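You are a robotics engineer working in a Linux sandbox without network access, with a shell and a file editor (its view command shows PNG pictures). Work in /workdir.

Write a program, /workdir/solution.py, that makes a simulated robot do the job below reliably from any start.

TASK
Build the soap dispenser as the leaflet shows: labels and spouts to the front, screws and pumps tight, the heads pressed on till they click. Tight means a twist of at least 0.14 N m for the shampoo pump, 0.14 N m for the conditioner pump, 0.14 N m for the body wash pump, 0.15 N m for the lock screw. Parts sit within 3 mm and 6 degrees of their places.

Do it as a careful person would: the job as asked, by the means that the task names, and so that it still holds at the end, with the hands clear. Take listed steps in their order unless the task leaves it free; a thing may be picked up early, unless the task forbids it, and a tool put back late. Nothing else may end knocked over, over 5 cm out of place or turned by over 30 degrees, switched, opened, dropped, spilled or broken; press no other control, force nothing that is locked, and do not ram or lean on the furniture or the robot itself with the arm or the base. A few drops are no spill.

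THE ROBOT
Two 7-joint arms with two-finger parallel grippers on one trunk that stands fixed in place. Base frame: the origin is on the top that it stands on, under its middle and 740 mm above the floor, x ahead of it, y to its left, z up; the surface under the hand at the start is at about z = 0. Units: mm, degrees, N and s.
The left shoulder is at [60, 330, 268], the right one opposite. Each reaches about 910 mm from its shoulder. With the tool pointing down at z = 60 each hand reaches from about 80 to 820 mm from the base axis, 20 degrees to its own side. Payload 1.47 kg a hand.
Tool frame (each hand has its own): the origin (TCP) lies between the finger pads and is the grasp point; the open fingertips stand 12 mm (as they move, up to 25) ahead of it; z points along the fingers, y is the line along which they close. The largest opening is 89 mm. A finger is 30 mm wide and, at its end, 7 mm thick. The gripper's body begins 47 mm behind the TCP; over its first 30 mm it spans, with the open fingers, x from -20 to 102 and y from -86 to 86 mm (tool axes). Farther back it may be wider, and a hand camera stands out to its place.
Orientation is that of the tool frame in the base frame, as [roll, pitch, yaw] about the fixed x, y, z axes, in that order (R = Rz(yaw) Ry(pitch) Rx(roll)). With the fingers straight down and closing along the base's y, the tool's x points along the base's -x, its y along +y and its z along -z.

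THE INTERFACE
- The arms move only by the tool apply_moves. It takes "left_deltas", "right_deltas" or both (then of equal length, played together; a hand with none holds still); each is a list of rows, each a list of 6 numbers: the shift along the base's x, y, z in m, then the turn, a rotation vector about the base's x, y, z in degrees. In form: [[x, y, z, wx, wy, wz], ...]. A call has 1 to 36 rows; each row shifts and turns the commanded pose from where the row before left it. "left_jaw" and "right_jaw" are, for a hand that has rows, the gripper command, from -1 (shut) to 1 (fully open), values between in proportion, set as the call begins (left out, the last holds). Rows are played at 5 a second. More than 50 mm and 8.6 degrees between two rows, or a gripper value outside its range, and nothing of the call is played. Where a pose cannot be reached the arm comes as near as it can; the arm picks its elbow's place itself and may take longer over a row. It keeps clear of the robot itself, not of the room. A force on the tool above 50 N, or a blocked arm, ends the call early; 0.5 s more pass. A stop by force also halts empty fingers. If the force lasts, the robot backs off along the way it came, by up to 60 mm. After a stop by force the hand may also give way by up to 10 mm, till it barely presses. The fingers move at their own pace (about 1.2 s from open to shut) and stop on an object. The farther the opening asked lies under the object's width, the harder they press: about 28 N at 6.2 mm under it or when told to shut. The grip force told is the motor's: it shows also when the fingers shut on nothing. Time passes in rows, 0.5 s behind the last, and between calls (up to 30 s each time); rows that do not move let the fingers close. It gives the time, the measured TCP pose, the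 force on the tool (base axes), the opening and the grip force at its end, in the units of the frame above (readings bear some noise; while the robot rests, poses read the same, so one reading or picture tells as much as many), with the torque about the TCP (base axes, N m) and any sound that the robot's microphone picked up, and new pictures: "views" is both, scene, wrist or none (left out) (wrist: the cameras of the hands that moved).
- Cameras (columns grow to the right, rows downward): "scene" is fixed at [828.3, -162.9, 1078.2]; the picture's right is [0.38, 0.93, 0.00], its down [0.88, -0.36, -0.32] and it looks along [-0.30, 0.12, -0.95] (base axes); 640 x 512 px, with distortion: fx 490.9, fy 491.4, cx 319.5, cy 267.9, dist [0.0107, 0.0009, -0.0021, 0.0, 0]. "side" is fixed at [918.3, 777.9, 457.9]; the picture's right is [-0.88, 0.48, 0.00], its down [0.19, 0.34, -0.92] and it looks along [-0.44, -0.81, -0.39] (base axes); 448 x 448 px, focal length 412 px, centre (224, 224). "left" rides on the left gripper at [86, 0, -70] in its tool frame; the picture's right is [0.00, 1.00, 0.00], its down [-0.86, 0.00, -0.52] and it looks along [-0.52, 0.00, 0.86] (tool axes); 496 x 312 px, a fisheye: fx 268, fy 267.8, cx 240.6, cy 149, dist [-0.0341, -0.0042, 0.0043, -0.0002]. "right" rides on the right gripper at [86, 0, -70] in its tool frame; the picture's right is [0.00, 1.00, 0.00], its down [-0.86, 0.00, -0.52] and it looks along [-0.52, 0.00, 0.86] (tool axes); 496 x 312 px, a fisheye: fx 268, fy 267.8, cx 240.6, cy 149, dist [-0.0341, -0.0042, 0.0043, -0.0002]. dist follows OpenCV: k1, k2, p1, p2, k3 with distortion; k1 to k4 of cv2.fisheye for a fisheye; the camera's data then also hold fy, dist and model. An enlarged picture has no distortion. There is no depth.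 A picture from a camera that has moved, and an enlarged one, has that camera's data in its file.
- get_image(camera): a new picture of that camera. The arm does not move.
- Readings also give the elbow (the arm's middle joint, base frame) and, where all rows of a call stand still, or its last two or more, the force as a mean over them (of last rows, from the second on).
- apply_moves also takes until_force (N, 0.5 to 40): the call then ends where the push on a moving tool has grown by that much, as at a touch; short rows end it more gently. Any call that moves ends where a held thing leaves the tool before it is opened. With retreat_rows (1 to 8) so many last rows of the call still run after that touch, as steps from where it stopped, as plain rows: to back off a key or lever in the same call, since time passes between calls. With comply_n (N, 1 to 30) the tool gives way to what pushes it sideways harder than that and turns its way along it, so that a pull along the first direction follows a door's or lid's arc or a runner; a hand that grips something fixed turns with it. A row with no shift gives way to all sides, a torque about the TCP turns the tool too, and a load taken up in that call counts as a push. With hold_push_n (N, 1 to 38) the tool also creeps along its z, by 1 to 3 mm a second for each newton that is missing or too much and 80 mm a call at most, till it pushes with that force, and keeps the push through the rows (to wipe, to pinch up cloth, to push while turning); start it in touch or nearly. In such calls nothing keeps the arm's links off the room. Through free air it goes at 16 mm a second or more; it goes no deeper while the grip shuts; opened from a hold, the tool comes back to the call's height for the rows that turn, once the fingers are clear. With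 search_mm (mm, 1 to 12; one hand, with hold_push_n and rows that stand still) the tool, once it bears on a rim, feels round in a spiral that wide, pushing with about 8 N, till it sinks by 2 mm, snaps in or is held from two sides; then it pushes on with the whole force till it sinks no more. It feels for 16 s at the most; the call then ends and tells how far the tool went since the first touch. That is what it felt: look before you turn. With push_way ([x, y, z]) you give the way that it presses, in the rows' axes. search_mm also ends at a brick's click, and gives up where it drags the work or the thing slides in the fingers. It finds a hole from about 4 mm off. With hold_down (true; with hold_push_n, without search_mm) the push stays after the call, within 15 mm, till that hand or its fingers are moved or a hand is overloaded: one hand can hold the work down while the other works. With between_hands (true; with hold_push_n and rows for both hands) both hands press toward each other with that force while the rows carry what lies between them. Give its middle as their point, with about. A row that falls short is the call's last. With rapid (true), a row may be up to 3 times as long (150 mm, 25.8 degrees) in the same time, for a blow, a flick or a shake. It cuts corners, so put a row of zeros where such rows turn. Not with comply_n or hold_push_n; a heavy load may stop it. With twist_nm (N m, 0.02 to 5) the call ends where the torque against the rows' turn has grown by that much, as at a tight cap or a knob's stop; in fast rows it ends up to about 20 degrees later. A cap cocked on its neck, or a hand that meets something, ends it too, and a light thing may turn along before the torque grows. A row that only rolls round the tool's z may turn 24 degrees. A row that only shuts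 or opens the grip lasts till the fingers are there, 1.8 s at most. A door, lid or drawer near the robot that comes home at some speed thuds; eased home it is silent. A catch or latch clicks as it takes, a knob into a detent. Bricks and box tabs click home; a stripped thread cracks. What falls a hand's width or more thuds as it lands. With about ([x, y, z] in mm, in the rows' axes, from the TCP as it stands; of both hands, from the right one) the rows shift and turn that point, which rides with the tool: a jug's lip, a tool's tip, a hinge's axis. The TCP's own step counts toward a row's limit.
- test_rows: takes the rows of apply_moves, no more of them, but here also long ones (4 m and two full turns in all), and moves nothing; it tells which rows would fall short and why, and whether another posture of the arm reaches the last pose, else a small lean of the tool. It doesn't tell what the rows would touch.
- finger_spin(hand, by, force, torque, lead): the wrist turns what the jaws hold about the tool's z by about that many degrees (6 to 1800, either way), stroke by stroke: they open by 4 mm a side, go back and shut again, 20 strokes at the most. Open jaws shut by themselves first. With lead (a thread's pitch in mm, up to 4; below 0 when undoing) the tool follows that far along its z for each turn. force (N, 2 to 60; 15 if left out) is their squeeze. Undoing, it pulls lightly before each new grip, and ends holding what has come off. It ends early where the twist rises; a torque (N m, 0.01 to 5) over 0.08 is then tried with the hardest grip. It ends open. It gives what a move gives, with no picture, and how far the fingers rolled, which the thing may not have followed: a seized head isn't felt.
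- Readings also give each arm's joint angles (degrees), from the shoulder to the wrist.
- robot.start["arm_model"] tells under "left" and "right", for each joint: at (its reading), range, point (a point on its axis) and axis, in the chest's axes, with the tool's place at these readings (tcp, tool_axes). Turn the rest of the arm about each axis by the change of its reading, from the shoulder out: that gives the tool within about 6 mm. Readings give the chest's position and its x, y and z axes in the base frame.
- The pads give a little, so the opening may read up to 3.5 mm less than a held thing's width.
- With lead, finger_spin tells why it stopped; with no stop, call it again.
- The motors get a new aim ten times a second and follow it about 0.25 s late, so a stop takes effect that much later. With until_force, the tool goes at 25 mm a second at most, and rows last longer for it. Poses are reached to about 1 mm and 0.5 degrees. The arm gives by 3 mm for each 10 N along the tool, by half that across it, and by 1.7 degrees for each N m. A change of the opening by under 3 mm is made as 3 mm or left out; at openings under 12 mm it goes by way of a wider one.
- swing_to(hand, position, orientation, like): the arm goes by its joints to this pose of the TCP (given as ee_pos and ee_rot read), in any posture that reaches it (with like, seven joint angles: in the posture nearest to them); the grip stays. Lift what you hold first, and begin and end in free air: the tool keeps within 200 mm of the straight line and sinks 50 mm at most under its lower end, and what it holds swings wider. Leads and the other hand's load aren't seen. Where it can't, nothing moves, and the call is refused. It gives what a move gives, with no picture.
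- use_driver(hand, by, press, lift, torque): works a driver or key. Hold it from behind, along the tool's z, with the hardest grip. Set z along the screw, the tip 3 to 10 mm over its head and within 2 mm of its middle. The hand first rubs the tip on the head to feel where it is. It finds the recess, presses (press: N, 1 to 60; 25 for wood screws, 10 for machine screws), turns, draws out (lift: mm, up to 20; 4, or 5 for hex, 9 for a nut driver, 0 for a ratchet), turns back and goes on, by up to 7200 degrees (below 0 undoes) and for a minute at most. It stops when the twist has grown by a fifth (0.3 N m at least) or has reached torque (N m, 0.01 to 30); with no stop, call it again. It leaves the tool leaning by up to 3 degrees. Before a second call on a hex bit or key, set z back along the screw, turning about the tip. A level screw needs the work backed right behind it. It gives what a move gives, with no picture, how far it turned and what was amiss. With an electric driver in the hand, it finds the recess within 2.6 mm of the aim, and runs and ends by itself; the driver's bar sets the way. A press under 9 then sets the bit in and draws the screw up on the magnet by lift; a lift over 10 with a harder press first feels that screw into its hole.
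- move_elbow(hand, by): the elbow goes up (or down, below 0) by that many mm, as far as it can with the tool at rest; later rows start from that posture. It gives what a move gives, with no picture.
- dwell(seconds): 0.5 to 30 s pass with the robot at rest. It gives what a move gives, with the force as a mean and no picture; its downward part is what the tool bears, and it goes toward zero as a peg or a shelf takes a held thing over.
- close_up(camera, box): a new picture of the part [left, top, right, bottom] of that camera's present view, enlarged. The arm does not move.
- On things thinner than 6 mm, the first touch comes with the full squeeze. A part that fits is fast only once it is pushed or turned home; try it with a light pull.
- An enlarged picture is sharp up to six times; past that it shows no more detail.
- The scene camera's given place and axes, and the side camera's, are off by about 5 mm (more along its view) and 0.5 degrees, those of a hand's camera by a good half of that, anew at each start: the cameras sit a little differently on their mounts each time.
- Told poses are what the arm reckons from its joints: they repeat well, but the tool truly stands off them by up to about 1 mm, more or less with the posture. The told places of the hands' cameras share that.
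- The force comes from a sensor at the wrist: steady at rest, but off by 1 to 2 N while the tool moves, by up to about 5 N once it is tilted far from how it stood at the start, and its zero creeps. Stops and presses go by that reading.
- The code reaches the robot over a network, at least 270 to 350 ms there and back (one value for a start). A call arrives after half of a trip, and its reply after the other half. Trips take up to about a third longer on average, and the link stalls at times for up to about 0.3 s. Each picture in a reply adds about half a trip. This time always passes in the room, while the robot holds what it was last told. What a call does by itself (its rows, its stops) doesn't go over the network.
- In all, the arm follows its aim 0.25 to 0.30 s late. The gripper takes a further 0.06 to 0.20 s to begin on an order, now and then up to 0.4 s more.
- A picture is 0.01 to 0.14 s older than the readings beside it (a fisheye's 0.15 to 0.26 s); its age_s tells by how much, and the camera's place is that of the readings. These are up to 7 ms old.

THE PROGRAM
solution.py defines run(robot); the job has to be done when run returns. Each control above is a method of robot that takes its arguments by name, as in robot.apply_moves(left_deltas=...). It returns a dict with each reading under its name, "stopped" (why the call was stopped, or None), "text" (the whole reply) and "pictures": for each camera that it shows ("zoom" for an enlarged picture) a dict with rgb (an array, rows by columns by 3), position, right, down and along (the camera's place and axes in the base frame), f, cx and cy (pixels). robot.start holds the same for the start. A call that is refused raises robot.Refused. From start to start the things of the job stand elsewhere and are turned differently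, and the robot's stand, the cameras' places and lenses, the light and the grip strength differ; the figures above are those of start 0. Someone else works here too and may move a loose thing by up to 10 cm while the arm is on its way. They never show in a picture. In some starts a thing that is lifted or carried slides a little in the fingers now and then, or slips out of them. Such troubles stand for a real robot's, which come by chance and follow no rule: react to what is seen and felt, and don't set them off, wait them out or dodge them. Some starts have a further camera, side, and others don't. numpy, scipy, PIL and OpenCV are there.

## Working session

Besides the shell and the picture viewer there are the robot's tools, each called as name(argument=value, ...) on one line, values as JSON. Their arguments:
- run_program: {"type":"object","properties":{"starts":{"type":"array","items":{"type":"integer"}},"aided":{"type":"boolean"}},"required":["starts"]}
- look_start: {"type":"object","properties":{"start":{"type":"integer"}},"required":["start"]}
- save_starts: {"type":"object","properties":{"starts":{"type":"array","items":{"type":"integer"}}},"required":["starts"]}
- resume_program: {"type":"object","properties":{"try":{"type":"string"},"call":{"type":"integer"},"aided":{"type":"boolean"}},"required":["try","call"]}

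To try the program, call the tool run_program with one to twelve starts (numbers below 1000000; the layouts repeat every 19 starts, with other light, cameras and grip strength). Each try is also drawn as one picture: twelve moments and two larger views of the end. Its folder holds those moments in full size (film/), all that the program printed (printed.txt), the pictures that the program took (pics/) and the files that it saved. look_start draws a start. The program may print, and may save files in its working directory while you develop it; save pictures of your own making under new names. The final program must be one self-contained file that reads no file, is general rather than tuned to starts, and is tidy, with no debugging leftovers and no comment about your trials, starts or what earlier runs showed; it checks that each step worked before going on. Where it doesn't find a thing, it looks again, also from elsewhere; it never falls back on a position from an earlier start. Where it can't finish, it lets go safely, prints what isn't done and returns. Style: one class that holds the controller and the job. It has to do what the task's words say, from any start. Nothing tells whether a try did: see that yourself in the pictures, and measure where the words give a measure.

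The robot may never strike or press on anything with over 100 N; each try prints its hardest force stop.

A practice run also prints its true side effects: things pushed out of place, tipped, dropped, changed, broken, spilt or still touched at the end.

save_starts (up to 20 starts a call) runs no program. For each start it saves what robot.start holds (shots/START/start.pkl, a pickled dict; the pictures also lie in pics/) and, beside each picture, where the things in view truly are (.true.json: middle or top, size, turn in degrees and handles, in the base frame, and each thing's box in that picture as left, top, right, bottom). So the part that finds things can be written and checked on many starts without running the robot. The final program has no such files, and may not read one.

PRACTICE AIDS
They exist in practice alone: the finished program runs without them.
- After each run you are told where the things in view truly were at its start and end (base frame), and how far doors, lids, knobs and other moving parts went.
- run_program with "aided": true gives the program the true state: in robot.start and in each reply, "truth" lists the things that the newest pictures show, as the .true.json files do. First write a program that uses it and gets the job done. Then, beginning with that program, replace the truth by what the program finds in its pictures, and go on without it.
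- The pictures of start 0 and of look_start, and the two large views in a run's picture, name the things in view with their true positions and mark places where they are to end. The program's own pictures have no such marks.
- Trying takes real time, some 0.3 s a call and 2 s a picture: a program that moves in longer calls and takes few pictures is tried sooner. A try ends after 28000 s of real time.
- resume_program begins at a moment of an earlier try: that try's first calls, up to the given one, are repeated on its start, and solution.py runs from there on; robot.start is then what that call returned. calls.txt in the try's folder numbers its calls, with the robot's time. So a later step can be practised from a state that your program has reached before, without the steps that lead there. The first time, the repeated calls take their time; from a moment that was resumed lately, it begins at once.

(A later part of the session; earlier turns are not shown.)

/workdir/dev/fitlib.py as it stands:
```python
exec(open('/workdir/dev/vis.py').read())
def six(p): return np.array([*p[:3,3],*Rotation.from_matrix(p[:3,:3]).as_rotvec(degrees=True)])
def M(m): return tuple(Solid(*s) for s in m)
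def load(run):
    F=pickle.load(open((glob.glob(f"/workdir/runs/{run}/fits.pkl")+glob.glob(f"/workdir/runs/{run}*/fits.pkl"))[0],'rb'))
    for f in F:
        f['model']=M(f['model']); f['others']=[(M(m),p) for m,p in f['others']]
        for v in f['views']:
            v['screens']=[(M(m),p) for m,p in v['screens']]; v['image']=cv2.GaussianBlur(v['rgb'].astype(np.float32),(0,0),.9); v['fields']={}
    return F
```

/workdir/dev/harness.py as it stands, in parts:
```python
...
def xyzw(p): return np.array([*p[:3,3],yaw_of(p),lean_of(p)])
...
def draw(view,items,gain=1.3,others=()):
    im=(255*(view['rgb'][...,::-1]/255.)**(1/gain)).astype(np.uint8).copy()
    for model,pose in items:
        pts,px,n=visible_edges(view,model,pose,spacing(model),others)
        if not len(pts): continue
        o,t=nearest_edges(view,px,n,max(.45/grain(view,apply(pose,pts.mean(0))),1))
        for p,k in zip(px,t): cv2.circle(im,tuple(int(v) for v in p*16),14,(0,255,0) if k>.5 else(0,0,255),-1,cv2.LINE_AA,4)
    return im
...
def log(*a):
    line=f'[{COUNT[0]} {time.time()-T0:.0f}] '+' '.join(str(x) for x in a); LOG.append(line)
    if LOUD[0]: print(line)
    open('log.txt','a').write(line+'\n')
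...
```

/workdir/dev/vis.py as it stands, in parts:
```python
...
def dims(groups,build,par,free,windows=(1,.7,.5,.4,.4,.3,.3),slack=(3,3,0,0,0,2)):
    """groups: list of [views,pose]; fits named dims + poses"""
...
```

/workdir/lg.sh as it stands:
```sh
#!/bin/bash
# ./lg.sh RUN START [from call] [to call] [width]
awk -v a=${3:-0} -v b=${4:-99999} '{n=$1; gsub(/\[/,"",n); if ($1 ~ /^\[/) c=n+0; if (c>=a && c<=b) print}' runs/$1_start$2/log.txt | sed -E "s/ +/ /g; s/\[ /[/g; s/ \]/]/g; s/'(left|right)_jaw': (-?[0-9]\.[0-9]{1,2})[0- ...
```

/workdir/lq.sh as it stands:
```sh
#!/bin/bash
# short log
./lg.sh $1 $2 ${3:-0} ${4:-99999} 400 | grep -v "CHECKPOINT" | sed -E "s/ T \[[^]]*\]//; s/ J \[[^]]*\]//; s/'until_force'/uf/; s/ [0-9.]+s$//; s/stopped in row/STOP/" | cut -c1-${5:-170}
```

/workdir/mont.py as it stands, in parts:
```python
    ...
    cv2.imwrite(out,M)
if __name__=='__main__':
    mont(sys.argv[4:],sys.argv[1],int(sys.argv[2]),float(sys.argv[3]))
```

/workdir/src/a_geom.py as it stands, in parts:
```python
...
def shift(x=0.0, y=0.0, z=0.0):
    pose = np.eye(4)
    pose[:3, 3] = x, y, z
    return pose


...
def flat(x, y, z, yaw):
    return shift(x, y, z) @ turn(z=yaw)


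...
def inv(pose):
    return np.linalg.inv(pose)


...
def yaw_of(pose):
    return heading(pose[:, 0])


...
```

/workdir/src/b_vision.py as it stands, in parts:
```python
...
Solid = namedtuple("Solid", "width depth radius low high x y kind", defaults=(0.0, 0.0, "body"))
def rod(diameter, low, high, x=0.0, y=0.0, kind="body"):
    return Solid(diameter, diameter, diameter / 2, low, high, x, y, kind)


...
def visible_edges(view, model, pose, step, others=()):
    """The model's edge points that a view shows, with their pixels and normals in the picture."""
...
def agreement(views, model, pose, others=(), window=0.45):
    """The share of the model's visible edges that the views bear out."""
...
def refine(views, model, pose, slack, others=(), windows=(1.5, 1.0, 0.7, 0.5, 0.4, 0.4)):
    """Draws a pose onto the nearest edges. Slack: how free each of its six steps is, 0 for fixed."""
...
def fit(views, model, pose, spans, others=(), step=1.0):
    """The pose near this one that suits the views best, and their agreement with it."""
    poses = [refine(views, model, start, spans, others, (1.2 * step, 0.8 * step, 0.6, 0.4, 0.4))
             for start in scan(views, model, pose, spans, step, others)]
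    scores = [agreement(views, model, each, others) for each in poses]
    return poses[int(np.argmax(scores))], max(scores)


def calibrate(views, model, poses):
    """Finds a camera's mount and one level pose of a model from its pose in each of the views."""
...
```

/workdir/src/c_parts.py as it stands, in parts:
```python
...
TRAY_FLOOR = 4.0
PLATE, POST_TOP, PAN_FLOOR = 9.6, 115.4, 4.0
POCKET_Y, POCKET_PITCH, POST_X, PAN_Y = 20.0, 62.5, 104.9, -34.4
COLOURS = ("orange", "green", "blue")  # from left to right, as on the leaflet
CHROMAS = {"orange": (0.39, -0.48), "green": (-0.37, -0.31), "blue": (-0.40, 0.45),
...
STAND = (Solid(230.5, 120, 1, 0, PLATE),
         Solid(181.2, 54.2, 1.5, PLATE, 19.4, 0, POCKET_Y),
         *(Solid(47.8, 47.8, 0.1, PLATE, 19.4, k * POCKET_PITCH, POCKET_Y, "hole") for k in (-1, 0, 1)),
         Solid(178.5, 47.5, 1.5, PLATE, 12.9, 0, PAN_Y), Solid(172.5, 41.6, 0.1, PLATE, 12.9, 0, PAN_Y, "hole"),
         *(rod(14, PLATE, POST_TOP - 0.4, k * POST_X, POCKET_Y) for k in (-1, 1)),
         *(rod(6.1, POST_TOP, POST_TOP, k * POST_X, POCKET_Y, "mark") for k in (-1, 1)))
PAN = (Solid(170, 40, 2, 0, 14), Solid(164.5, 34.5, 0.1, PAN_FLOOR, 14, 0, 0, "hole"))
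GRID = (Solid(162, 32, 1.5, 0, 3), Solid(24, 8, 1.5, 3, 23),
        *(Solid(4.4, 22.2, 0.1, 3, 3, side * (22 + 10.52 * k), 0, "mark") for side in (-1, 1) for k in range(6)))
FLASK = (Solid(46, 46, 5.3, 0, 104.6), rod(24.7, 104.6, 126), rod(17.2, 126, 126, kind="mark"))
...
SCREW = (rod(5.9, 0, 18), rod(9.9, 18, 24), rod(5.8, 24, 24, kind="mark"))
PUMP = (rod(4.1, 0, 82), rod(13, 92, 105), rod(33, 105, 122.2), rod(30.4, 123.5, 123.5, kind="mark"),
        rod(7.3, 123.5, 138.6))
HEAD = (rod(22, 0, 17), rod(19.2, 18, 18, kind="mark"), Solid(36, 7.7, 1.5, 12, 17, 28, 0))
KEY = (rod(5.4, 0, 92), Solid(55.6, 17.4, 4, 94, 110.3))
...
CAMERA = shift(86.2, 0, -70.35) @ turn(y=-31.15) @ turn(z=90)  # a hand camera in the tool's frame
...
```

View /tmp/m.png

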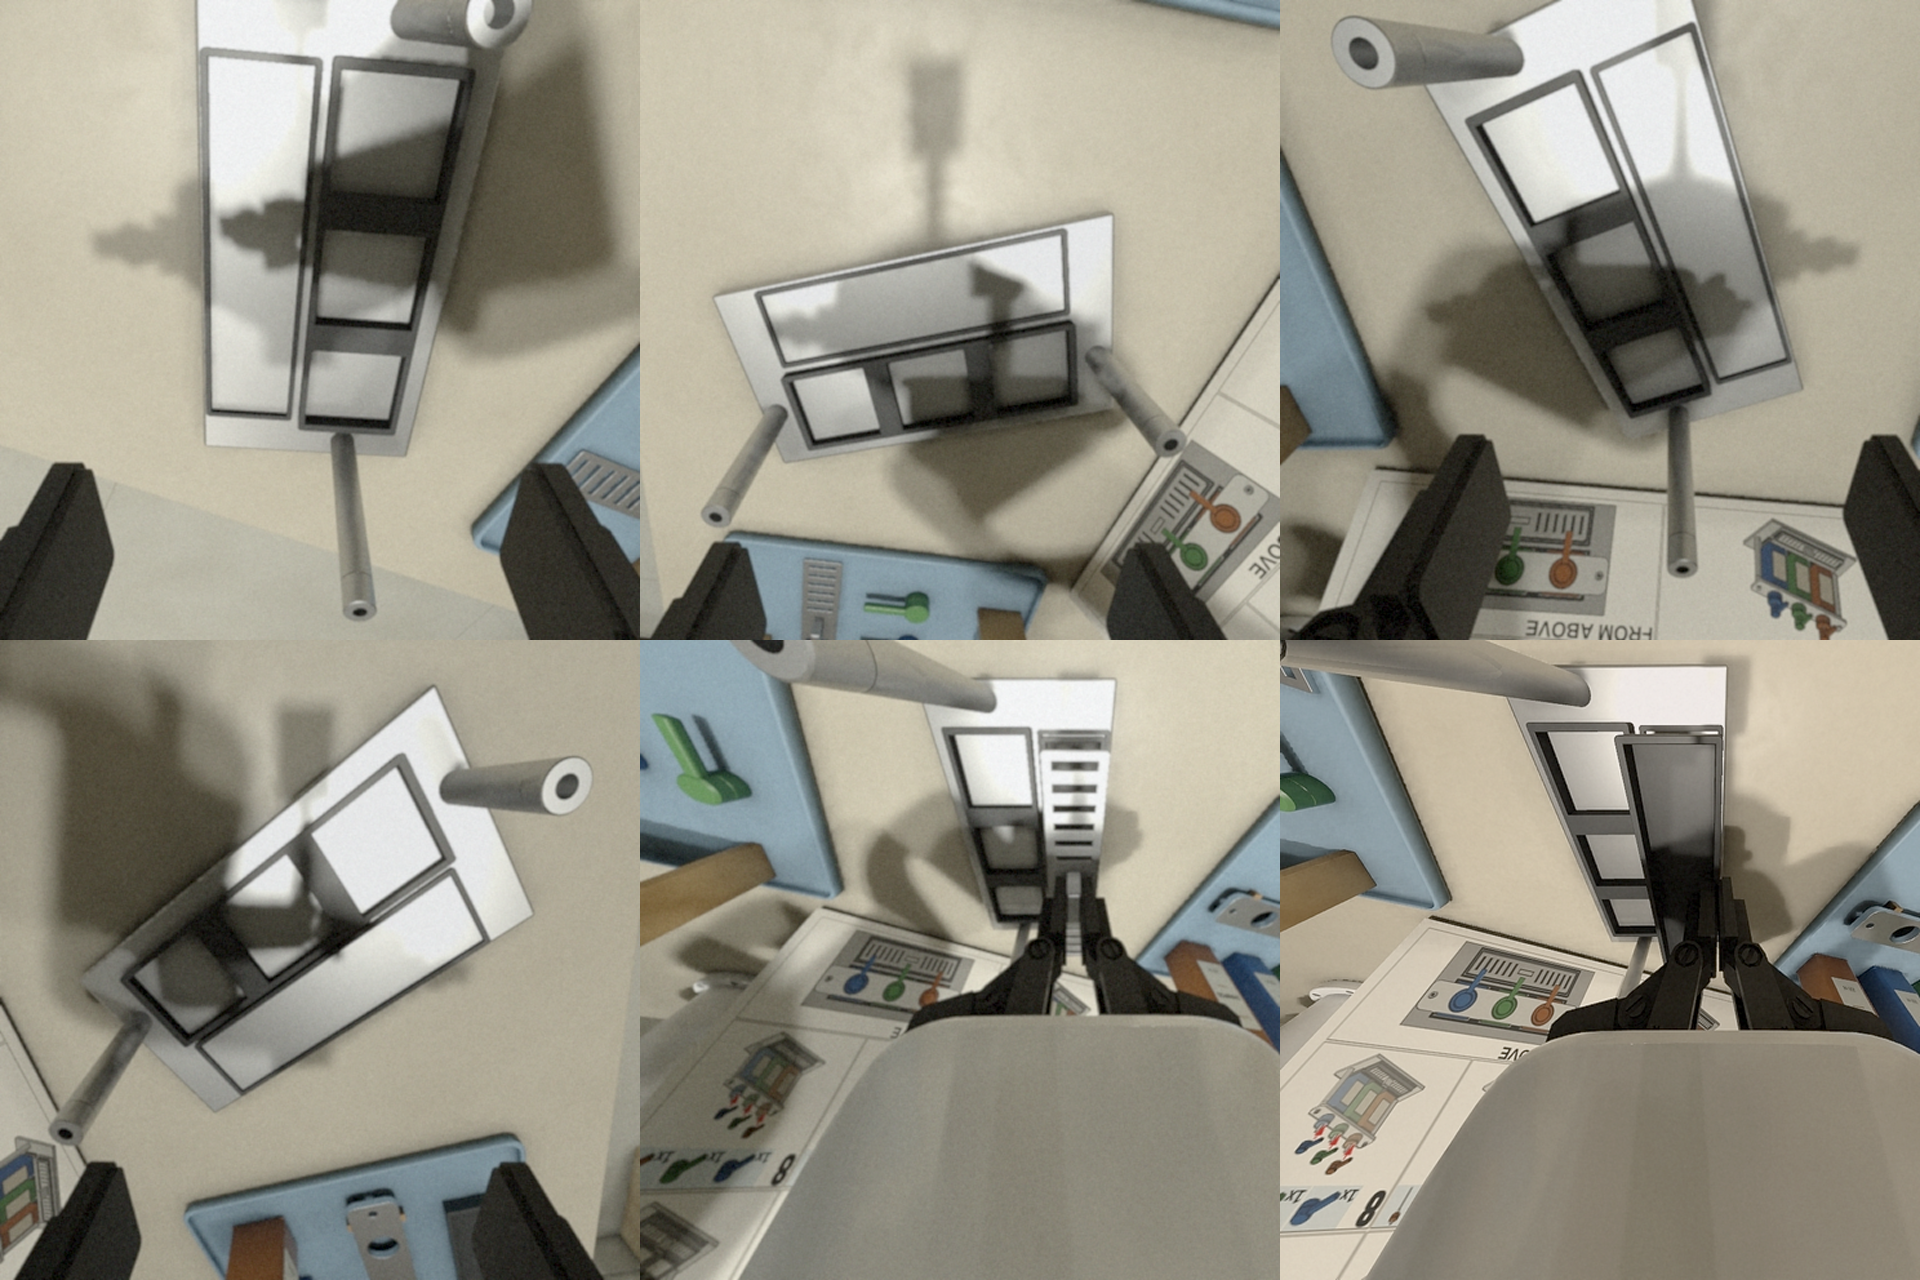

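```bash
cd /workdir && cat > dev/b2.py <<'EOF'
exec(open('/workdir/dev/fitlib.py').read())
G=[]
for run in ['012_start1','012_start3','012_start21','012_start27','012_start28','012_start5','012_start25','012_start26','012_start4']:
    F=load(run)
    for k,f in enumerate(F):
        if len(f['model'])==len(STAND) and len(f['views'])==1 and (f['spans'][0]==1 or (f['spans'][0]==3 and f['views'][0]['pose'][2,3]<152)):
            v=f['views'][0]; p=refine([v],STAND,f['pose'],(2,2,2,1,1,1)); s=agreement([v],STAND,p)
            if s>.75 and v.get('model') is None:
                eye=v['pose'][:3,3]; p[:3,3]=eye+(p[:3,3]-eye)*.992; G.append([[v],p])
print(len(G))
def build(L,W,H,cy,fw,fd,ft,pw,pp,aw,ad,at,ay,iw,id,pd,px,pt,hd,qy,lo,ph):
    return (Solid(L,W,1,lo,H,0,cy),Solid(fw,fd,1.5,10,ft,0,20),*(Solid(pw,pw,.1,10,ph,k*pp,20,'hole') for k in(-1,0,1)),
     Solid(aw,ad,1.5,10,at,0,ay),Solid(iw,id,.1,10,at,0,ay,'hole'),*(rod(pd,10,pt,k*px,qy) for k in(-1,1)),*(rod(hd,pt+.2,pt+.2,k*px,qy,'mark') for k in(-1,1)))
par=dict(L=229,W=119,H=10,cy=.3,fw=180,fd=53.9,ft=19.4,pw=47.3,pp=62,aw=177.3,ad=47.3,at=13,ay=-34,iw=171.3,id=41.2,pd=14,px=104,pt=114.5,hd=6.1,qy=20,lo=0,ph=19.4)
free=[k for k in par if k not in('px',)]
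par=dims(G,build,par,free,windows=(.7,.5,.4,.4,.3),slack=(3,3,3,1,1,1))
m=build(**par)
print(np.mean([agreement(g[0],m,g[1]) for g in G]))
ims=[draw(g[0][0],[(m,g[1])],scale=1.5) for g in G[3:40:10]]
cv2.imwrite('/tmp/m.png',np.vstack([np.hstack(ims[:2]),np.hstack(ims[2:4])]))
EOF
time python3 dev/b2.py
```

```text
50
{'L': 229.33, 'W': 118.88, 'H': 9.29, 'cy': 0.53, 'fw': 179.88, 'fd': 53.82, 'ft': 19.05, 'pw': 47.29, 'pp': 61.93, 'aw': 177.27, 'ad': 47.24, 'at': 12.31, 'ay': -33.97, 'iw': 171.0, 'id': 41.0, 'pd': 13.86, 'px': 104.0, 'pt': 114.21, 'hd': 6.04, 'qy': 19.82, 'lo': 7.2, 'ph': 19.23} rms px 0.31
0.878384879081274
real	1m20.935s
user	1m4.571s
sys	0m18.461s
```

View /tmp/m.png

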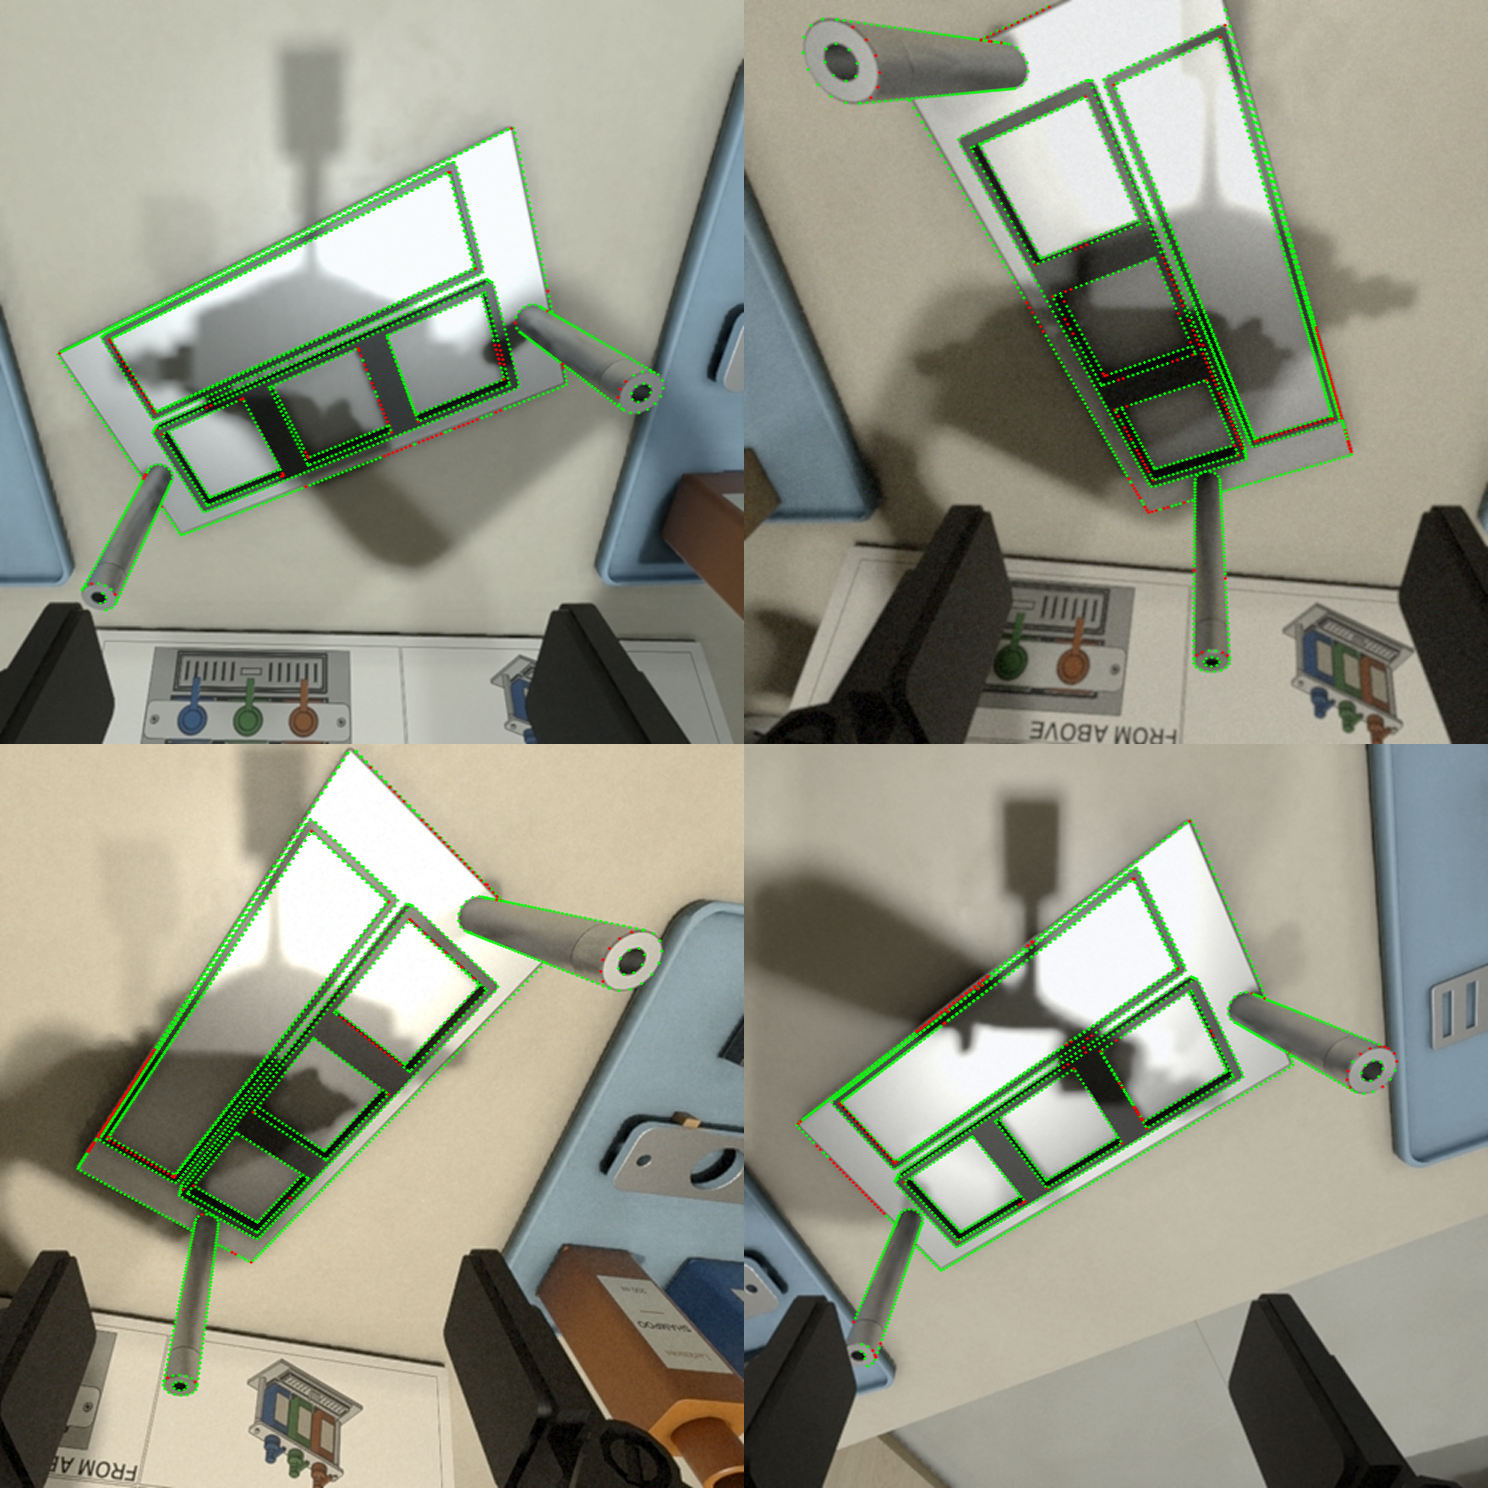

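```bash
cd /workdir && python3 - <<'EOF'
import re
s=open('src/c_parts.py').read()
a=s.index('PLATE, POST_TOP'); b=s.index('COLOURS =')
s=s[:a]+'''PLATE, POST_TOP, PAN_FLOOR = 10.0, 115.0, 4.0
POCKET_Y, POCKET_PITCH, POST_X, PAN_Y = 20.0, 62.0, 104.0, -34.0
'''+s[b:]
a=s.index('STAND = '); b=s.index('PAN = ')
s=s[:a]+'''STAND = (Solid(229.3, 118.9, 1, 0, PLATE, 0, 0.5),
         Solid(179.9, 53.8, 1.5, PLATE, 19.8, 0, POCKET_Y),
         *(Solid(47.3, 47.3, 0.1, PLATE, 19.9, k * POCKET_PITCH, POCKET_Y, "hole") for k in (-1, 0, 1)),
         Solid(177.3, 47.2, 1.5, PLATE, 13, 0, PAN_Y), Solid(171.1, 41.1, 0.1, PLATE, 13, 0, PAN_Y, "hole"),
         *(rod(13.9, PLATE, POST_TOP, k * POST_X, POCKET_Y) for k in (-1, 1)),
         *(rod(6, POST_TOP, POST_TOP, k * POST_X, POCKET_Y, "mark") for k in (-1, 1)))
'''+s[b:]
open('src/c_parts.py','w').write(s)
EOF
cat > dev/b3.py <<'EOF'
exec(open('/workdir/dev/fitlib.py').read())
ALL=[]
for run in ['012_start0','012_start1','012_start3','012_start21','012_start27','012_start28','012_start5','012_start25','012_start26','012_start4','011_start0','011_start1','011_start4','011_start5']:
    try: F=load(run)
    except Exception as e: print(run,e); continue
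    maps=[]
    cal=[f for f in F if len(f['model'])==len(STAND) and len(f['views'])==4]
    for c in cal:
        views=c['views']; mine=[f for f in F if f['spans'][0]==1 and len(f['model'])==len(STAND) and any(np.allclose(f['views'][0]['told'],v['told']) for v in views)]
        stand=flat(*np.mean([f['pose'][:2,3] for f in mine],0),0,yaw_of(mine[0]['pose']))
        views=[f['views'][0] for f in mine]
        for spans,step in(((3,3,3,0,0,1),1.),((1,1,1,0,0,.5),.7)):
            poses=[refine([v],STAND,fit([v],STAND,stand,spans,step=step)[0],(2,2,2,1,1,1)) for v in views]
            stand,mount=calibrate(views,STAND,poses)
            for v in views: v['pose']=v['told']@mount
        print(run,'mount',six(mount),xyzw(stand)[:4],[round(agreement([v],STAND,stand),2) for v in views],[round(agreement([v],STAND,p),2) for v,p in zip(views,poses)],'dz',np.array([p[2,3] for p in poses]))
        maps.append((views[0]['f'],mount,stand,c['call']))
    olds=[]
    for k,f in enumerate(F):
        if not maps or f['call']<=maps[-1][3] or len(f['views'])!=1: continue
        v=f['views'][0]; old=inv(v['told'])@v['pose']
        i=int(np.argmin([np.abs(six(old)-six(m[1])).sum() for m in maps]))
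        v['pose']=v['told']@maps[i][1]; f['run']=run; f['k']=k; f['hand']=i; f['stand']=maps[i][2]; v.pop('image'); ALL.append(f)
for f in ALL:
    f['model']=[tuple(s) for s in f['model']]; f['others']=[([tuple(s) for s in m],p) for m,p in f['others']]
    for v in f['views']: v['screens']=[([tuple(s) for s in m],p) for m,p in v['screens']]; v['fields']={}
pickle.dump(ALL,open('/tmp/all.pkl','wb')); print(len(ALL))
EOF
time python3 dev/b3.py
```

```text
012_start0 mount [ 1.7   0.46  2.5   0.64  0.04 -0.05] [496.85  10.65   0.   102.86] [0.73, 0.88, 0.79, 0.91] [0.8, 0.89, 0.82, 0.9] dz [0.39 0.23 0.04 0.28]
012_start1 mount [-1.23  0.59 -0.82  0.15 -0.04 -0.03] [491.72   5.81   0.   111.42] [0.65, 0.8, 0.76, 0.86] [0.7, 0.82, 0.77, 0.87] dz [ 0.18  0.76 -0.4   0.06]
012_start1 mount [-1.28  0.89  1.75 -0.13 -0.1  -0.02] [492.97   4.67   0.   111.43] [0.83, 0.88, 0.89, 0.84] [0.83, 0.9, 0.91, 0.85] dz [ 0.43 -0.11 -0.44  0.26]
012_start3 mount [-1.96 -0.79 -3.8   0.05 -0.04 -0.  ] [449.4   69.72   0.     8.96] [0.87, 0.85, 0.86, 0.75] [0.88, 0.88, 0.84, 0.76] dz [-0.12 -0.26  0.29 -0.08]
012_start3 mount [-0.78 -0.77  2.32  0.42 -0.03  0.04] [449.45  69.91   0.     8.75] [0.82, 0.88, 0.72, 0.85] [0.83, 0.88, 0.77, 0.87] dz [-0.66  0.05  0.09  0.58]
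012_start21 mount [-1.65 -4.19 -1.66 -0.22  0.28  0.21] [488.76  -3.17   0.    21.34] [0.84, 0.83, 0.86, 0.79] [0.85, 0.82, 0.88, 0.8] dz [-0.22  0.26 -0.32  0.47]
012_start21 mount [-1.86 -2.43  3.37  0.06 -0.18 -0.08] [487.81  -3.04   0.    21.59] [0.86, 0.93, 0.74, 0.85] [0.86, 0.94, 0.81, 0.87] dz [-0.12  0.17  0.22  0.8 ]
012_start27 mount [ 0.93 -2.14  4.84  0.04  0.2   0.07] [485.5   54.43   0.   144.67] [0.74, 0.85, 0.91, 0.91] [0.78, 0.87, 0.93, 0.91] dz [-0.2   0.69 -0.09 -0.16]
012_start27 mount [-0.32 -1.74  2.15 -0.03  0.11  0.07] [483.54  53.81   0.   144.7 ] [0.88, 0.94, 0.84, 0.85] [0.92, 0.94, 0.89, 0.91] dz [ 0.44 -0.11 -0.36  0.36]
012_start28 mount [ 1.03 -2.71 -6.01  0.38 -0.01  0.04] [561.03  30.98   0.   153.14] [0.62, 0.87, 0.92, 0.84] [0.83, 0.88, 0.91, 0.9] dz [ 0.29  0.62 -0.13  0.05]
012_start28 mount [ 0.68 -0.96  2.04  0.48  0.   -0.02] [560.7   32.27   0.   152.89] [0.79, 0.88, 0.77, 0.89] [0.82, 0.88, 0.8, 0.9] dz [ 0.29  0.18 -0.71  0.42]
012_start5 mount [ 1.31  0.89 -1.34  0.37 -0.16 -0.1 ] [478.51 -14.19   0.   -83.24] [0.74, 0.89, 0.72, 0.86] [0.76, 0.88, 0.77, 0.86] dz [-0.56  0.34  0.14  0.19]
012_start5 mount [-1.85  0.67  0.32  0.24  0.25  0.14] [478.13 -14.42   0.   -83.24] [0.9, 0.78, 0.84, 0.87] [0.91, 0.78, 0.85, 0.88] dz [-0.15  0.36  0.01 -0.13]
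012_start25 mount [-0.67  2.04  4.94 -0.05 -0.19 -0.12] [537.63  -0.38   0.   110.59] [0.74, 0.9, 0.8, 0.91] [0.79, 0.89, 0.85, 0.92] dz [ 0.39  0.39 -0.04  0.23]
012_start25 mount [-2.78 -0.89  3.69  0.12  0.02  0.07] [537.7   -0.5    0.   110.01] [0.84, 0.87, 0.88, 0.83] [0.81, 0.9, 0.89, 0.84] dz [ 0.19 -0.3  -0.32  0.45]
012_start26 mount [ 0.15 -3.92 -2.44  0.04  0.23  0.16] [ 503.47  -37.13    0.   -155.31] [0.93, 0.84, 0.9, 0.87] [0.93, 0.83, 0.91, 0.89] dz [ 0.07  0.08 -0.06 -0.31]
012_start26 mount [ 2.41  3.53 -0.84 -0.21 -0.09 -0.16] [ 502.87  -37.71    0.   -155.52] [0.78, 0.83, 0.77, 0.91] [0.81, 0.86, 0.8, 0.91] dz [ 0.44  0.55 -0.27  0.03]
012_start4 mount [-0.57 -0.63  0.55 -0.02  0.1   0.07] [460.64  23.31   0.    21.56] [0.87, 0.88, 0.87, 0.78] [0.87, 0.91, 0.87, 0.79] dz [ 0.2   0.16 -0.18  0.24]
011_start4 mount [-0.55 -0.92  0.61 -0.1   0.08  0.06] [460.48  23.36   0.    21.55] [0.86, 0.89, 0.85, 0.79] [0.86, 0.89, 0.87, 0.78] dz [ 0.07  0.04 -0.11  0.31]
011_start5 mount [ 1.41  1.21 -1.44  0.46 -0.2  -0.16] [478.55 -14.22   0.   -83.21] [0.73, 0.88, 0.73, 0.86] [0.76, 0.88, 0.77, 0.86] dz [-0.27  0.55  0.22 -0.04]
011_start5 mount [-1.75  0.57  0.34  0.21  0.2   0.14] [478.23 -14.43   0.   -83.26] [0.9, 0.79, 0.84, 0.88] [0.92, 0.78, 0.84, 0.88] dz [-0.12  0.29 -0.17  0.1 ]
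155
real	1m8.806s
user	1m19.961s
sys	0m2.741s
```

```bash
cd /workdir && cat > dev/b4.py <<'EOF'
exec(open('/workdir/dev/fitlib.py').read())
ALL=pickle.load(open('/tmp/all.pkl','rb'))
K=dict(flask=FLASK,pan=PAN,grid=GRID,pump=PUMP,head=HEAD,screw=SCREW,key=KEY,stand=STAND)
D={k:[] for k in K}
for f in ALL:
    m=M(f['model']); v=f['views'][0]; v['screens']=[(M(a),p) for a,p in v['screens']]; v['image']=cv2.GaussianBlur(v['rgb'].astype(np.float32),(0,0),.9)
    kind=[k for k,b in K.items() if len(b)==len(m) and abs(b[0].width-m[0].width)<2]
    if not kind: continue
    b=K[kind[0]]; off=shift(m[0].x-b[0].x,m[0].y-b[0].y,m[0].low-b[0].low) if kind[0]!='stand' else np.eye(4)
    f['others']=[(M(a),p) for a,p in f['others']]
    typ='pre' if f['spans'][0]==8 else 'hand' if f['spans'][0]==.4 else 'other' if f['spans'][0]!=10 else None
    if typ: D[kind[0]].append((typ,f,v,f['start']@off,f['pose']@off))
def report(kind,model):
    for typ,f,v,start,pose in D[kind]:
        if typ=='other': continue
        p0=pose if typ=='pre' else start
        p,s=fit([v],model,p0,(2,1,0,0,0,1),step=.5); q,t=fit([v],model,p,(2,1,3,0,0,1),step=.5); r=refine([v],model,q,(2,1,3,2,2,1))
        tool=v['told']@inv(CAMERA); d=lambda a:(inv(tool)@a)[:3,3]-(inv(tool)@p0)[:3,3]
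        print(kind,typ,f['run'][4:],f['k'],'zfix',d(p)[:2],round(s,2),'zfree',d(q)*[1,1,-1],round(t,2),'tilt',six(inv(p0)@r)[3:],round(agreement([v],model,r),2))
def groups(kind,model):
    G=[]
    for typ,f,v,start,pose in D[kind]:
        if typ=='other': continue
        p,s=fit([v],model,pose if typ=='pre' else start,(2,1,0,0,0,1),step=.5)
        if s>.6: G.append([[v],p])
    return G
if __name__=='__main__':
    for k in sys.argv[1:]: report(k,K[k])
EOF
time python3 dev/b4.py flask pump head screw key | cut -c1-150
```

```text
flask pre start1 18 zfix [0.86 0.38] 0.81 zfree [1.93 0.24 1.19] 0.9 tilt [ 0.   -0.07  0.23] 0.9
flask hand start1 19 zfix [1.38 0.29] 0.79 zfree [2.29 0.21 0.96] 0.89 tilt [-0.02  0.32  0.34] 0.9
flask pre start3 18 zfix [ 0.11 -0.05] 0.89 zfree [-0.18 -0.1  -0.39] 0.89 tilt [ 0.23  0.19 -0.11] 0.91
flask hand start3 19 zfix [-0.66  0.5 ] 0.83 zfree [-0.62  0.56 -0.85] 0.86 tilt [ 0.01  0.27 -0.03] 0.87
flask pre start21 28 zfix [0.12 0.07] 0.92 zfree [ 0.14  0.06 -0.04] 0.93 tilt [ 0.19  0.13 -0.87] 0.92
flask hand start21 29 zfix [0.68 0.48] 0.85 zfree [ 0.39  0.44 -0.28] 0.86 tilt [-0.24  0.05  0.18] 0.82
flask pre start21 33 zfix [ 0.25 -0.07] 0.9 zfree [ 0.03 -0.07 -0.36] 0.92 tilt [-0.07  0.21  0.56] 0.91
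flask hand start21 34 zfix [-0.06  0.49] 0.85 zfree [-0.07  0.49 -0.  ] 0.86 tilt [-0.07  0.39  0.67] 0.82
flask pre start21 38 zfix [ 0.32 -0.06] 0.92 zfree [ 0.25 -0.05 -0.11] 0.93 tilt [0.1  0.23 0.89] 0.92
flask hand start21 39 zfix [-0.39  0.42] 0.8 zfree [-0.04  0.38 -3.12] 0.82 tilt [ 0.17  0.02 -0.79] 0.86
flask pre start27 28 zfix [ 0.53 -0.09] 0.87 zfree [ 0.17 -0.17 -0.45] 0.9 tilt [0.21 0.29 0.44] 0.91
flask hand start27 29 zfix [0.51 0.01] 0.84 zfree [ 0.31 -0.01 -0.25] 0.84 tilt [0.06 0.32 0.1 ] 0.87
flask pre start27 33 zfix [ 0.13 -0.12] 0.92 zfree [-0.05 -0.2  -0.31] 0.91 tilt [ 0.08  0.06 -1.06] 0.92
flask hand start27 34 zfix [0.54 0.07] 0.86 zfree [-0.09 -0.05 -0.44] 0.85 tilt [-0.03 -0.48  0.63] 0.86
flask pre start27 38 zfix [ 0.51 -0.06] 0.88 zfree [ 0.19 -0.11 -0.35] 0.91 tilt [0.02 0.5  0.85] 0.89
flask hand start27 39 zfix [1.06 0.09] 0.84 zfree [ 0.78  0.05 -0.55] 0.87 tilt [ 0.12 -0.02  0.3 ] 0.87
flask pre start28 28 zfix [0.01 0.04] 0.88 zfree [-0.47 -0.   -0.64] 0.93 tilt [0.18 0.03 0.09] 0.92
flask hand start28 29 zfix [-0.7  0. ] 0.84 zfree [-1.29  0.06 -0.32] 0.85 tilt [ 0.12 -0.24 -0.69] 0.86
flask pre start28 33 zfix [0.12 0.08] 0.89 zfree [-0.22  0.02 -0.48] 0.92 tilt [0.2  0.32 0.3 ] 0.88
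flask hand start28 34 zfix [0.54 0.  ] 0.76 zfree [-0.93  0.02 -1.05] 0.76 tilt [-0.06 -0.29  0.07] 0.77
flask pre start28 38 zfix [0.1  0.07] 0.89 zfree [-0.17  0.06 -0.39] 0.9 tilt [0.17 0.14 0.67] 0.91
flask pre start5 28 zfix [-0.   -0.06] 0.89 zfree [-0.44 -0.   -0.71] 0.9 tilt [ 0.09 -0.25  0.19] 0.92
flask hand start5 29 zfix [-0.6  -0.15] 0.88 zfree [-0.42 -0.12  0.15] 0.88 tilt [ 0.03 -0.04  0.04] 0.89
flask pre start5 33 zfix [0.1  0.06] 0.9 zfree [-0.34  0.05 -0.75] 0.89 tilt [ 0.05 -0.12  0.28] 0.9
flask hand start5 34 zfix [ 0.11 -0.01] 0.63 zfree [-0.31  0.08  2.42] 0.64 tilt [-0.03 -0.12  0.93] 0.64
flask pre start5 38 zfix [-0.02 -0.02] 0.9 zfree [-0.34 -0.07 -0.51] 0.91 tilt [ 0.06 -0.16  0.  ] 0.91
flask hand start5 39 zfix [-0.98  0.12] 0.65 zfree [-0.32  0.04 -3.47] 0.76 tilt [-0.11 -0.03  0.13] 0.77
flask pre start5 18 zfix [ 0.27 -0.04] 0.88 zfree [-0.15 -0.02 -0.73] 0.91 tilt [ 0.07 -0.22  0.04] 0.94
pump pre start1 23 zfix [ 0.18 -0.11] 0.6 zfree [-1.04 -0.07 -1.86] 0.63 tilt [ 0.11  0.15 -0.02] 0.62
pump hand start1 24 zfix [0.96 0.39] 0.7 zfree [-1.02  0.32 -2.29] 0.83 tilt [-0.08 -0.17 -0.93] 0.8
pump pre start3 23 zfix [0.03 0.02] 0.65 zfree [-1.61  0.11 -2.54] 0.69 tilt [0.11 0.43 0.32] 0.67
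pump hand start3 24 zfix [-0.19  0.24] 0.77 zfree [-2.44  0.32 -2.24] 0.85 tilt [ 0.03  0.25 -0.62] 0.86
head pre start1 28 zfix [-0. -0.] 0.9 zfree [-0.06 -0.   -0.09] 0.9 tilt [0.43 0.24 0.14] 0.9
head pre start3 28 zfix [0.05 0.06] 0.92 zfree [-0.37  0.08 -0.6 ] 0.93 tilt [0.29 0.74 0.01] 0.93
head hand start3 29 zfix [2.08 0.44] 0.85 zfree [ 0.19  0.34 -1.72] 0.91 tilt [-0.19 -0.91  0.89] 0.91
screw pre start0 9 zfix [ 0.17 -0.06] 0.75 zfree [-1.13 -0.07 -2.47] 0.75 tilt [-0.   -0.95 -1.77] 0.75
screw hand start0 10 zfix [ 0.59 -0.1 ] 0.81 zfree [-0.85 -0.11 -1.54] 0.84 tilt [-0.5  -2.27 -0.1 ] 0.9
screw pre start4 9 zfix [-0.01 -0.02] 0.81 zfree [-1.55  0.   -2.48] 0.83 tilt [-0.43 -1.1  -1.77] 0.8
screw hand start4 10 zfix [-0.88  0.31] 0.85 zfree [-2.75  0.23 -2.03] 0.87 tilt [-1.    1.98 -3.63] 0.91
screw pre start4 9 zfix [ 0.57 -0.03] 0.83 zfree [-1.41  0.06 -2.83] 0.84 tilt [-0.07 -1.16  0.02] 0.84
key pre start0 14 zfix [-0.55 -0.12] 0.69 zfree [-0.32 -0.14  0.62] 0.69 tilt [ 0.04  0.11 -0.18] 0.67
key hand start0 15 zfix [-0.43 -0.63] 0.79 zfree [-1.   -0.63 -0.56] 0.79 tilt [ 0.1  -0.01 -1.51] 0.8
key hand start0 17 zfix [0.03 0.38] 0.81 zfree [-0.73  0.32 -1.16] 0.83 tilt [-0.05  0.03  0.99] 0.84
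key pre start4 14 zfix [-0.67  0.01] 0.65 zfree [-0.57 -0.01 -1.33] 0.69 tilt [0.42 0.46 0.05] 0.76
key hand start4 15 zfix [-0.55  0.11] 0.76 zfree [0.26 0.14 1.39] 0.77 tilt [-0.02 -0.01  0.43] 0.77
key hand start4 17 zfix [-0.55 -0.37] 0.85 zfree [-0.01 -0.35  0.52] 0.84 tilt [-0.1   0.25 -0.63] 0.82
real	0m16.714s
user	0m20.869s
sys	0m3.589s
```

```bash
cd /workdir && cat > dev/b5.py <<'EOF'
__name__='x'
exec(open('/workdir/dev/b4.py').read())
ims=[]
def show(G,m,idx):
    for i in idx:
        v=G[i][0][0]; im=draw(v,[(m,G[i][1])],scale=2); pts,px,n=visible_edges(v,m,G[i][1],1.); c=((px.min(0)+px.max(0))).astype(int); h=int(min(490,max((px.max(0)-px.min(0)).max()+20,100)))
        c=np.clip(c,h,992-h); ims.append(cv2.resize(im[c[1]-h:c[1]+h,c[0]-h:c[0]+h],(480,480),interpolation=cv2.INTER_AREA))
def other(kind,model,z,ks):
    return [[[v],fit([v],model,flat(*pose[:2,3],z,yaw_of(pose)),(3,3,0,0,0,0))[0]] for typ,f,v,start,pose in D[kind] if typ=='other' and (f['run'][4:],f['k']) in ks]
G=groups('pump',PUMP)+other('pump',PUMP,19.5,[('start1',27),('start3',27),('start3',31)])
bp=lambda t,cl,ch,cd,md,mh,sd,st,tl:(rod(t,tl,82),rod(13,92,105),rod(cd,cl,ch),rod(md,mh,mh,kind='mark'),rod(sd,mh,st))
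par=dict(t=4.1,cl=104,ch=120.2,cd=33,md=30.4,mh=121.5,sd=7.3,st=137,tl=0); par=dims(G,bp,par,list(par),windows=(1.5,1,1,.7,.5,.4,.4,.3),slack=(3,3,0,0,0,0)); show(G,bp(**par),[0,1,4])
G=groups('screw',SCREW)
bs=lambda d,hl,hh,hd,m,mh:(rod(d,0,hl),rod(hd,hl,hh),rod(m,mh,mh,kind='mark'))
par=dict(d=5.9,hl=17.5,hh=23.5,hd=9.9,m=5.8,mh=23.5); par=dims(G,bs,par,list(par),windows=(1,.7,.5,.4,.4,.3),slack=(3,3,0,0,0,0)); show(G,bs(**par),[0,1,3])
G=groups('key',KEY)
bk=lambda d,lo,w,t,a,b:(rod(d,lo,92),Solid(w,t,4,a,b))
par=dict(d=5.4,lo=0,w=55.6,t=17.4,a=94,b=110.3); par=dims(G,bk,par,list(par),windows=(1,.7,.5,.4,.4,.3),slack=(3,3,0,0,0,2)); show(G,bk(**par),[0,1,2])
G=groups('head',HEAD)
bh=lambda d,h,m,mh,l,w,a,b:(rod(d,0,h),rod(m,mh,mh,kind='mark'),Solid(l-10,w,1.5,a,b,(l+10)/2,0))
par=dict(d=22,h=17,m=19.2,mh=18,l=46,w=7.7,a=12,b=17); par=dims(G,bh,par,list(par),windows=(1,.7,.5,.4,.4,.3),slack=(3,3,0,0,0,2)); show(G,bh(**par),[0,1,2])
G=groups('flask',FLASK)[2:]
bf=lambda w,r,h,nd,nh,bd,lo:(Solid(w,w,r,lo,h),rod(nd,h,nh),rod(bd,nh,nh,kind='mark'))
par=dict(w=46,r=5.3,h=104.6,nd=24.7,nh=126,bd=17.2,lo=0); dims(G,bf,par,list(par),windows=(.7,.5,.4,.4,.3),slack=(3,3,0,0,0,2))
G=groups('pan',PAN)
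bn=lambda l,w,h,il,iw,fl:(Solid(l,w,2,0,h),Solid(il,iw,.1,fl,h,0,0,'hole'))
par=dict(l=170,w=40,h=14,il=164.5,iw=34.5,fl=4); dims(G,bn,par,list(par),windows=(.7,.5,.4,.4,.3),slack=(3,3,0,0,0,2))
G=groups('grid',GRID)
bg=lambda l,w,h,tl,tw,th,sw,sl,s0,sp:(Solid(l,w,1.5,0,h),Solid(tl,tw,1.5,h,th),*(Solid(sw,sl,.1,h,h,side*(s0+sp*k),0,'mark') for side in(-1,1) for k in range(6)))
par=dict(l=162,w=32,h=3,tl=24,tw=8,th=23,sw=4.4,sl=22.2,s0=22,sp=10.52); dims(G,bg,par,list(par),windows=(.7,.5,.4,.4,.3),slack=(3,3,0,0,0,2))
cv2.imwrite('/tmp/m.png',np.vstack([np.hstack(ims[i:i+4]) for i in(0,4,8)]))
EOF
time python3 dev/b5.py
```

```text
{'t': 4.09, 'cl': 105.52, 'ch': 120.61, 'cd': 32.92, 'md': 31.53, 'mh': 121.45, 'sd': 7.17, 'st': 137.68, 'tl': 2.97} rms px 0.61
{'d': 6.08, 'hl': 16.76, 'hh': 22.55, 'hd': 9.85, 'm': 5.61, 'mh': 22.33} rms px 0.76
{'d': 5.74, 'lo': 1.39, 'w': 55.5, 't': 17.45, 'a': 94.3, 'b': 110.27} rms px 0.41
{'d': 22.09, 'h': 16.02, 'm': 18.94, 'mh': 17.52, 'l': 46.43, 'w': 7.82, 'a': 12.98, 'b': 15.99} rms px 0.56
{'w': 45.25, 'r': 4.87, 'h': 105.27, 'nd': 24.62, 'nh': 126.71, 'bd': 16.97, 'lo': 2.67} rms px 0.44
{'l': 171.25, 'w': 40.44, 'h': 12.87, 'il': 165.54, 'iw': 34.71, 'fl': 2.89} rms px 0.38
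{'l': 164.49, 'w': 32.51, 'h': 0.65, 'tl': 23.57, 'tw': 8.2, 'th': 21.3, 'sw': 4.41, 'sl': 22.55, 's0': 22.43, 'sp': 10.67} rms px 0.41
real	0m19.484s
user	0m24.078s
sys	0m3.428s
```

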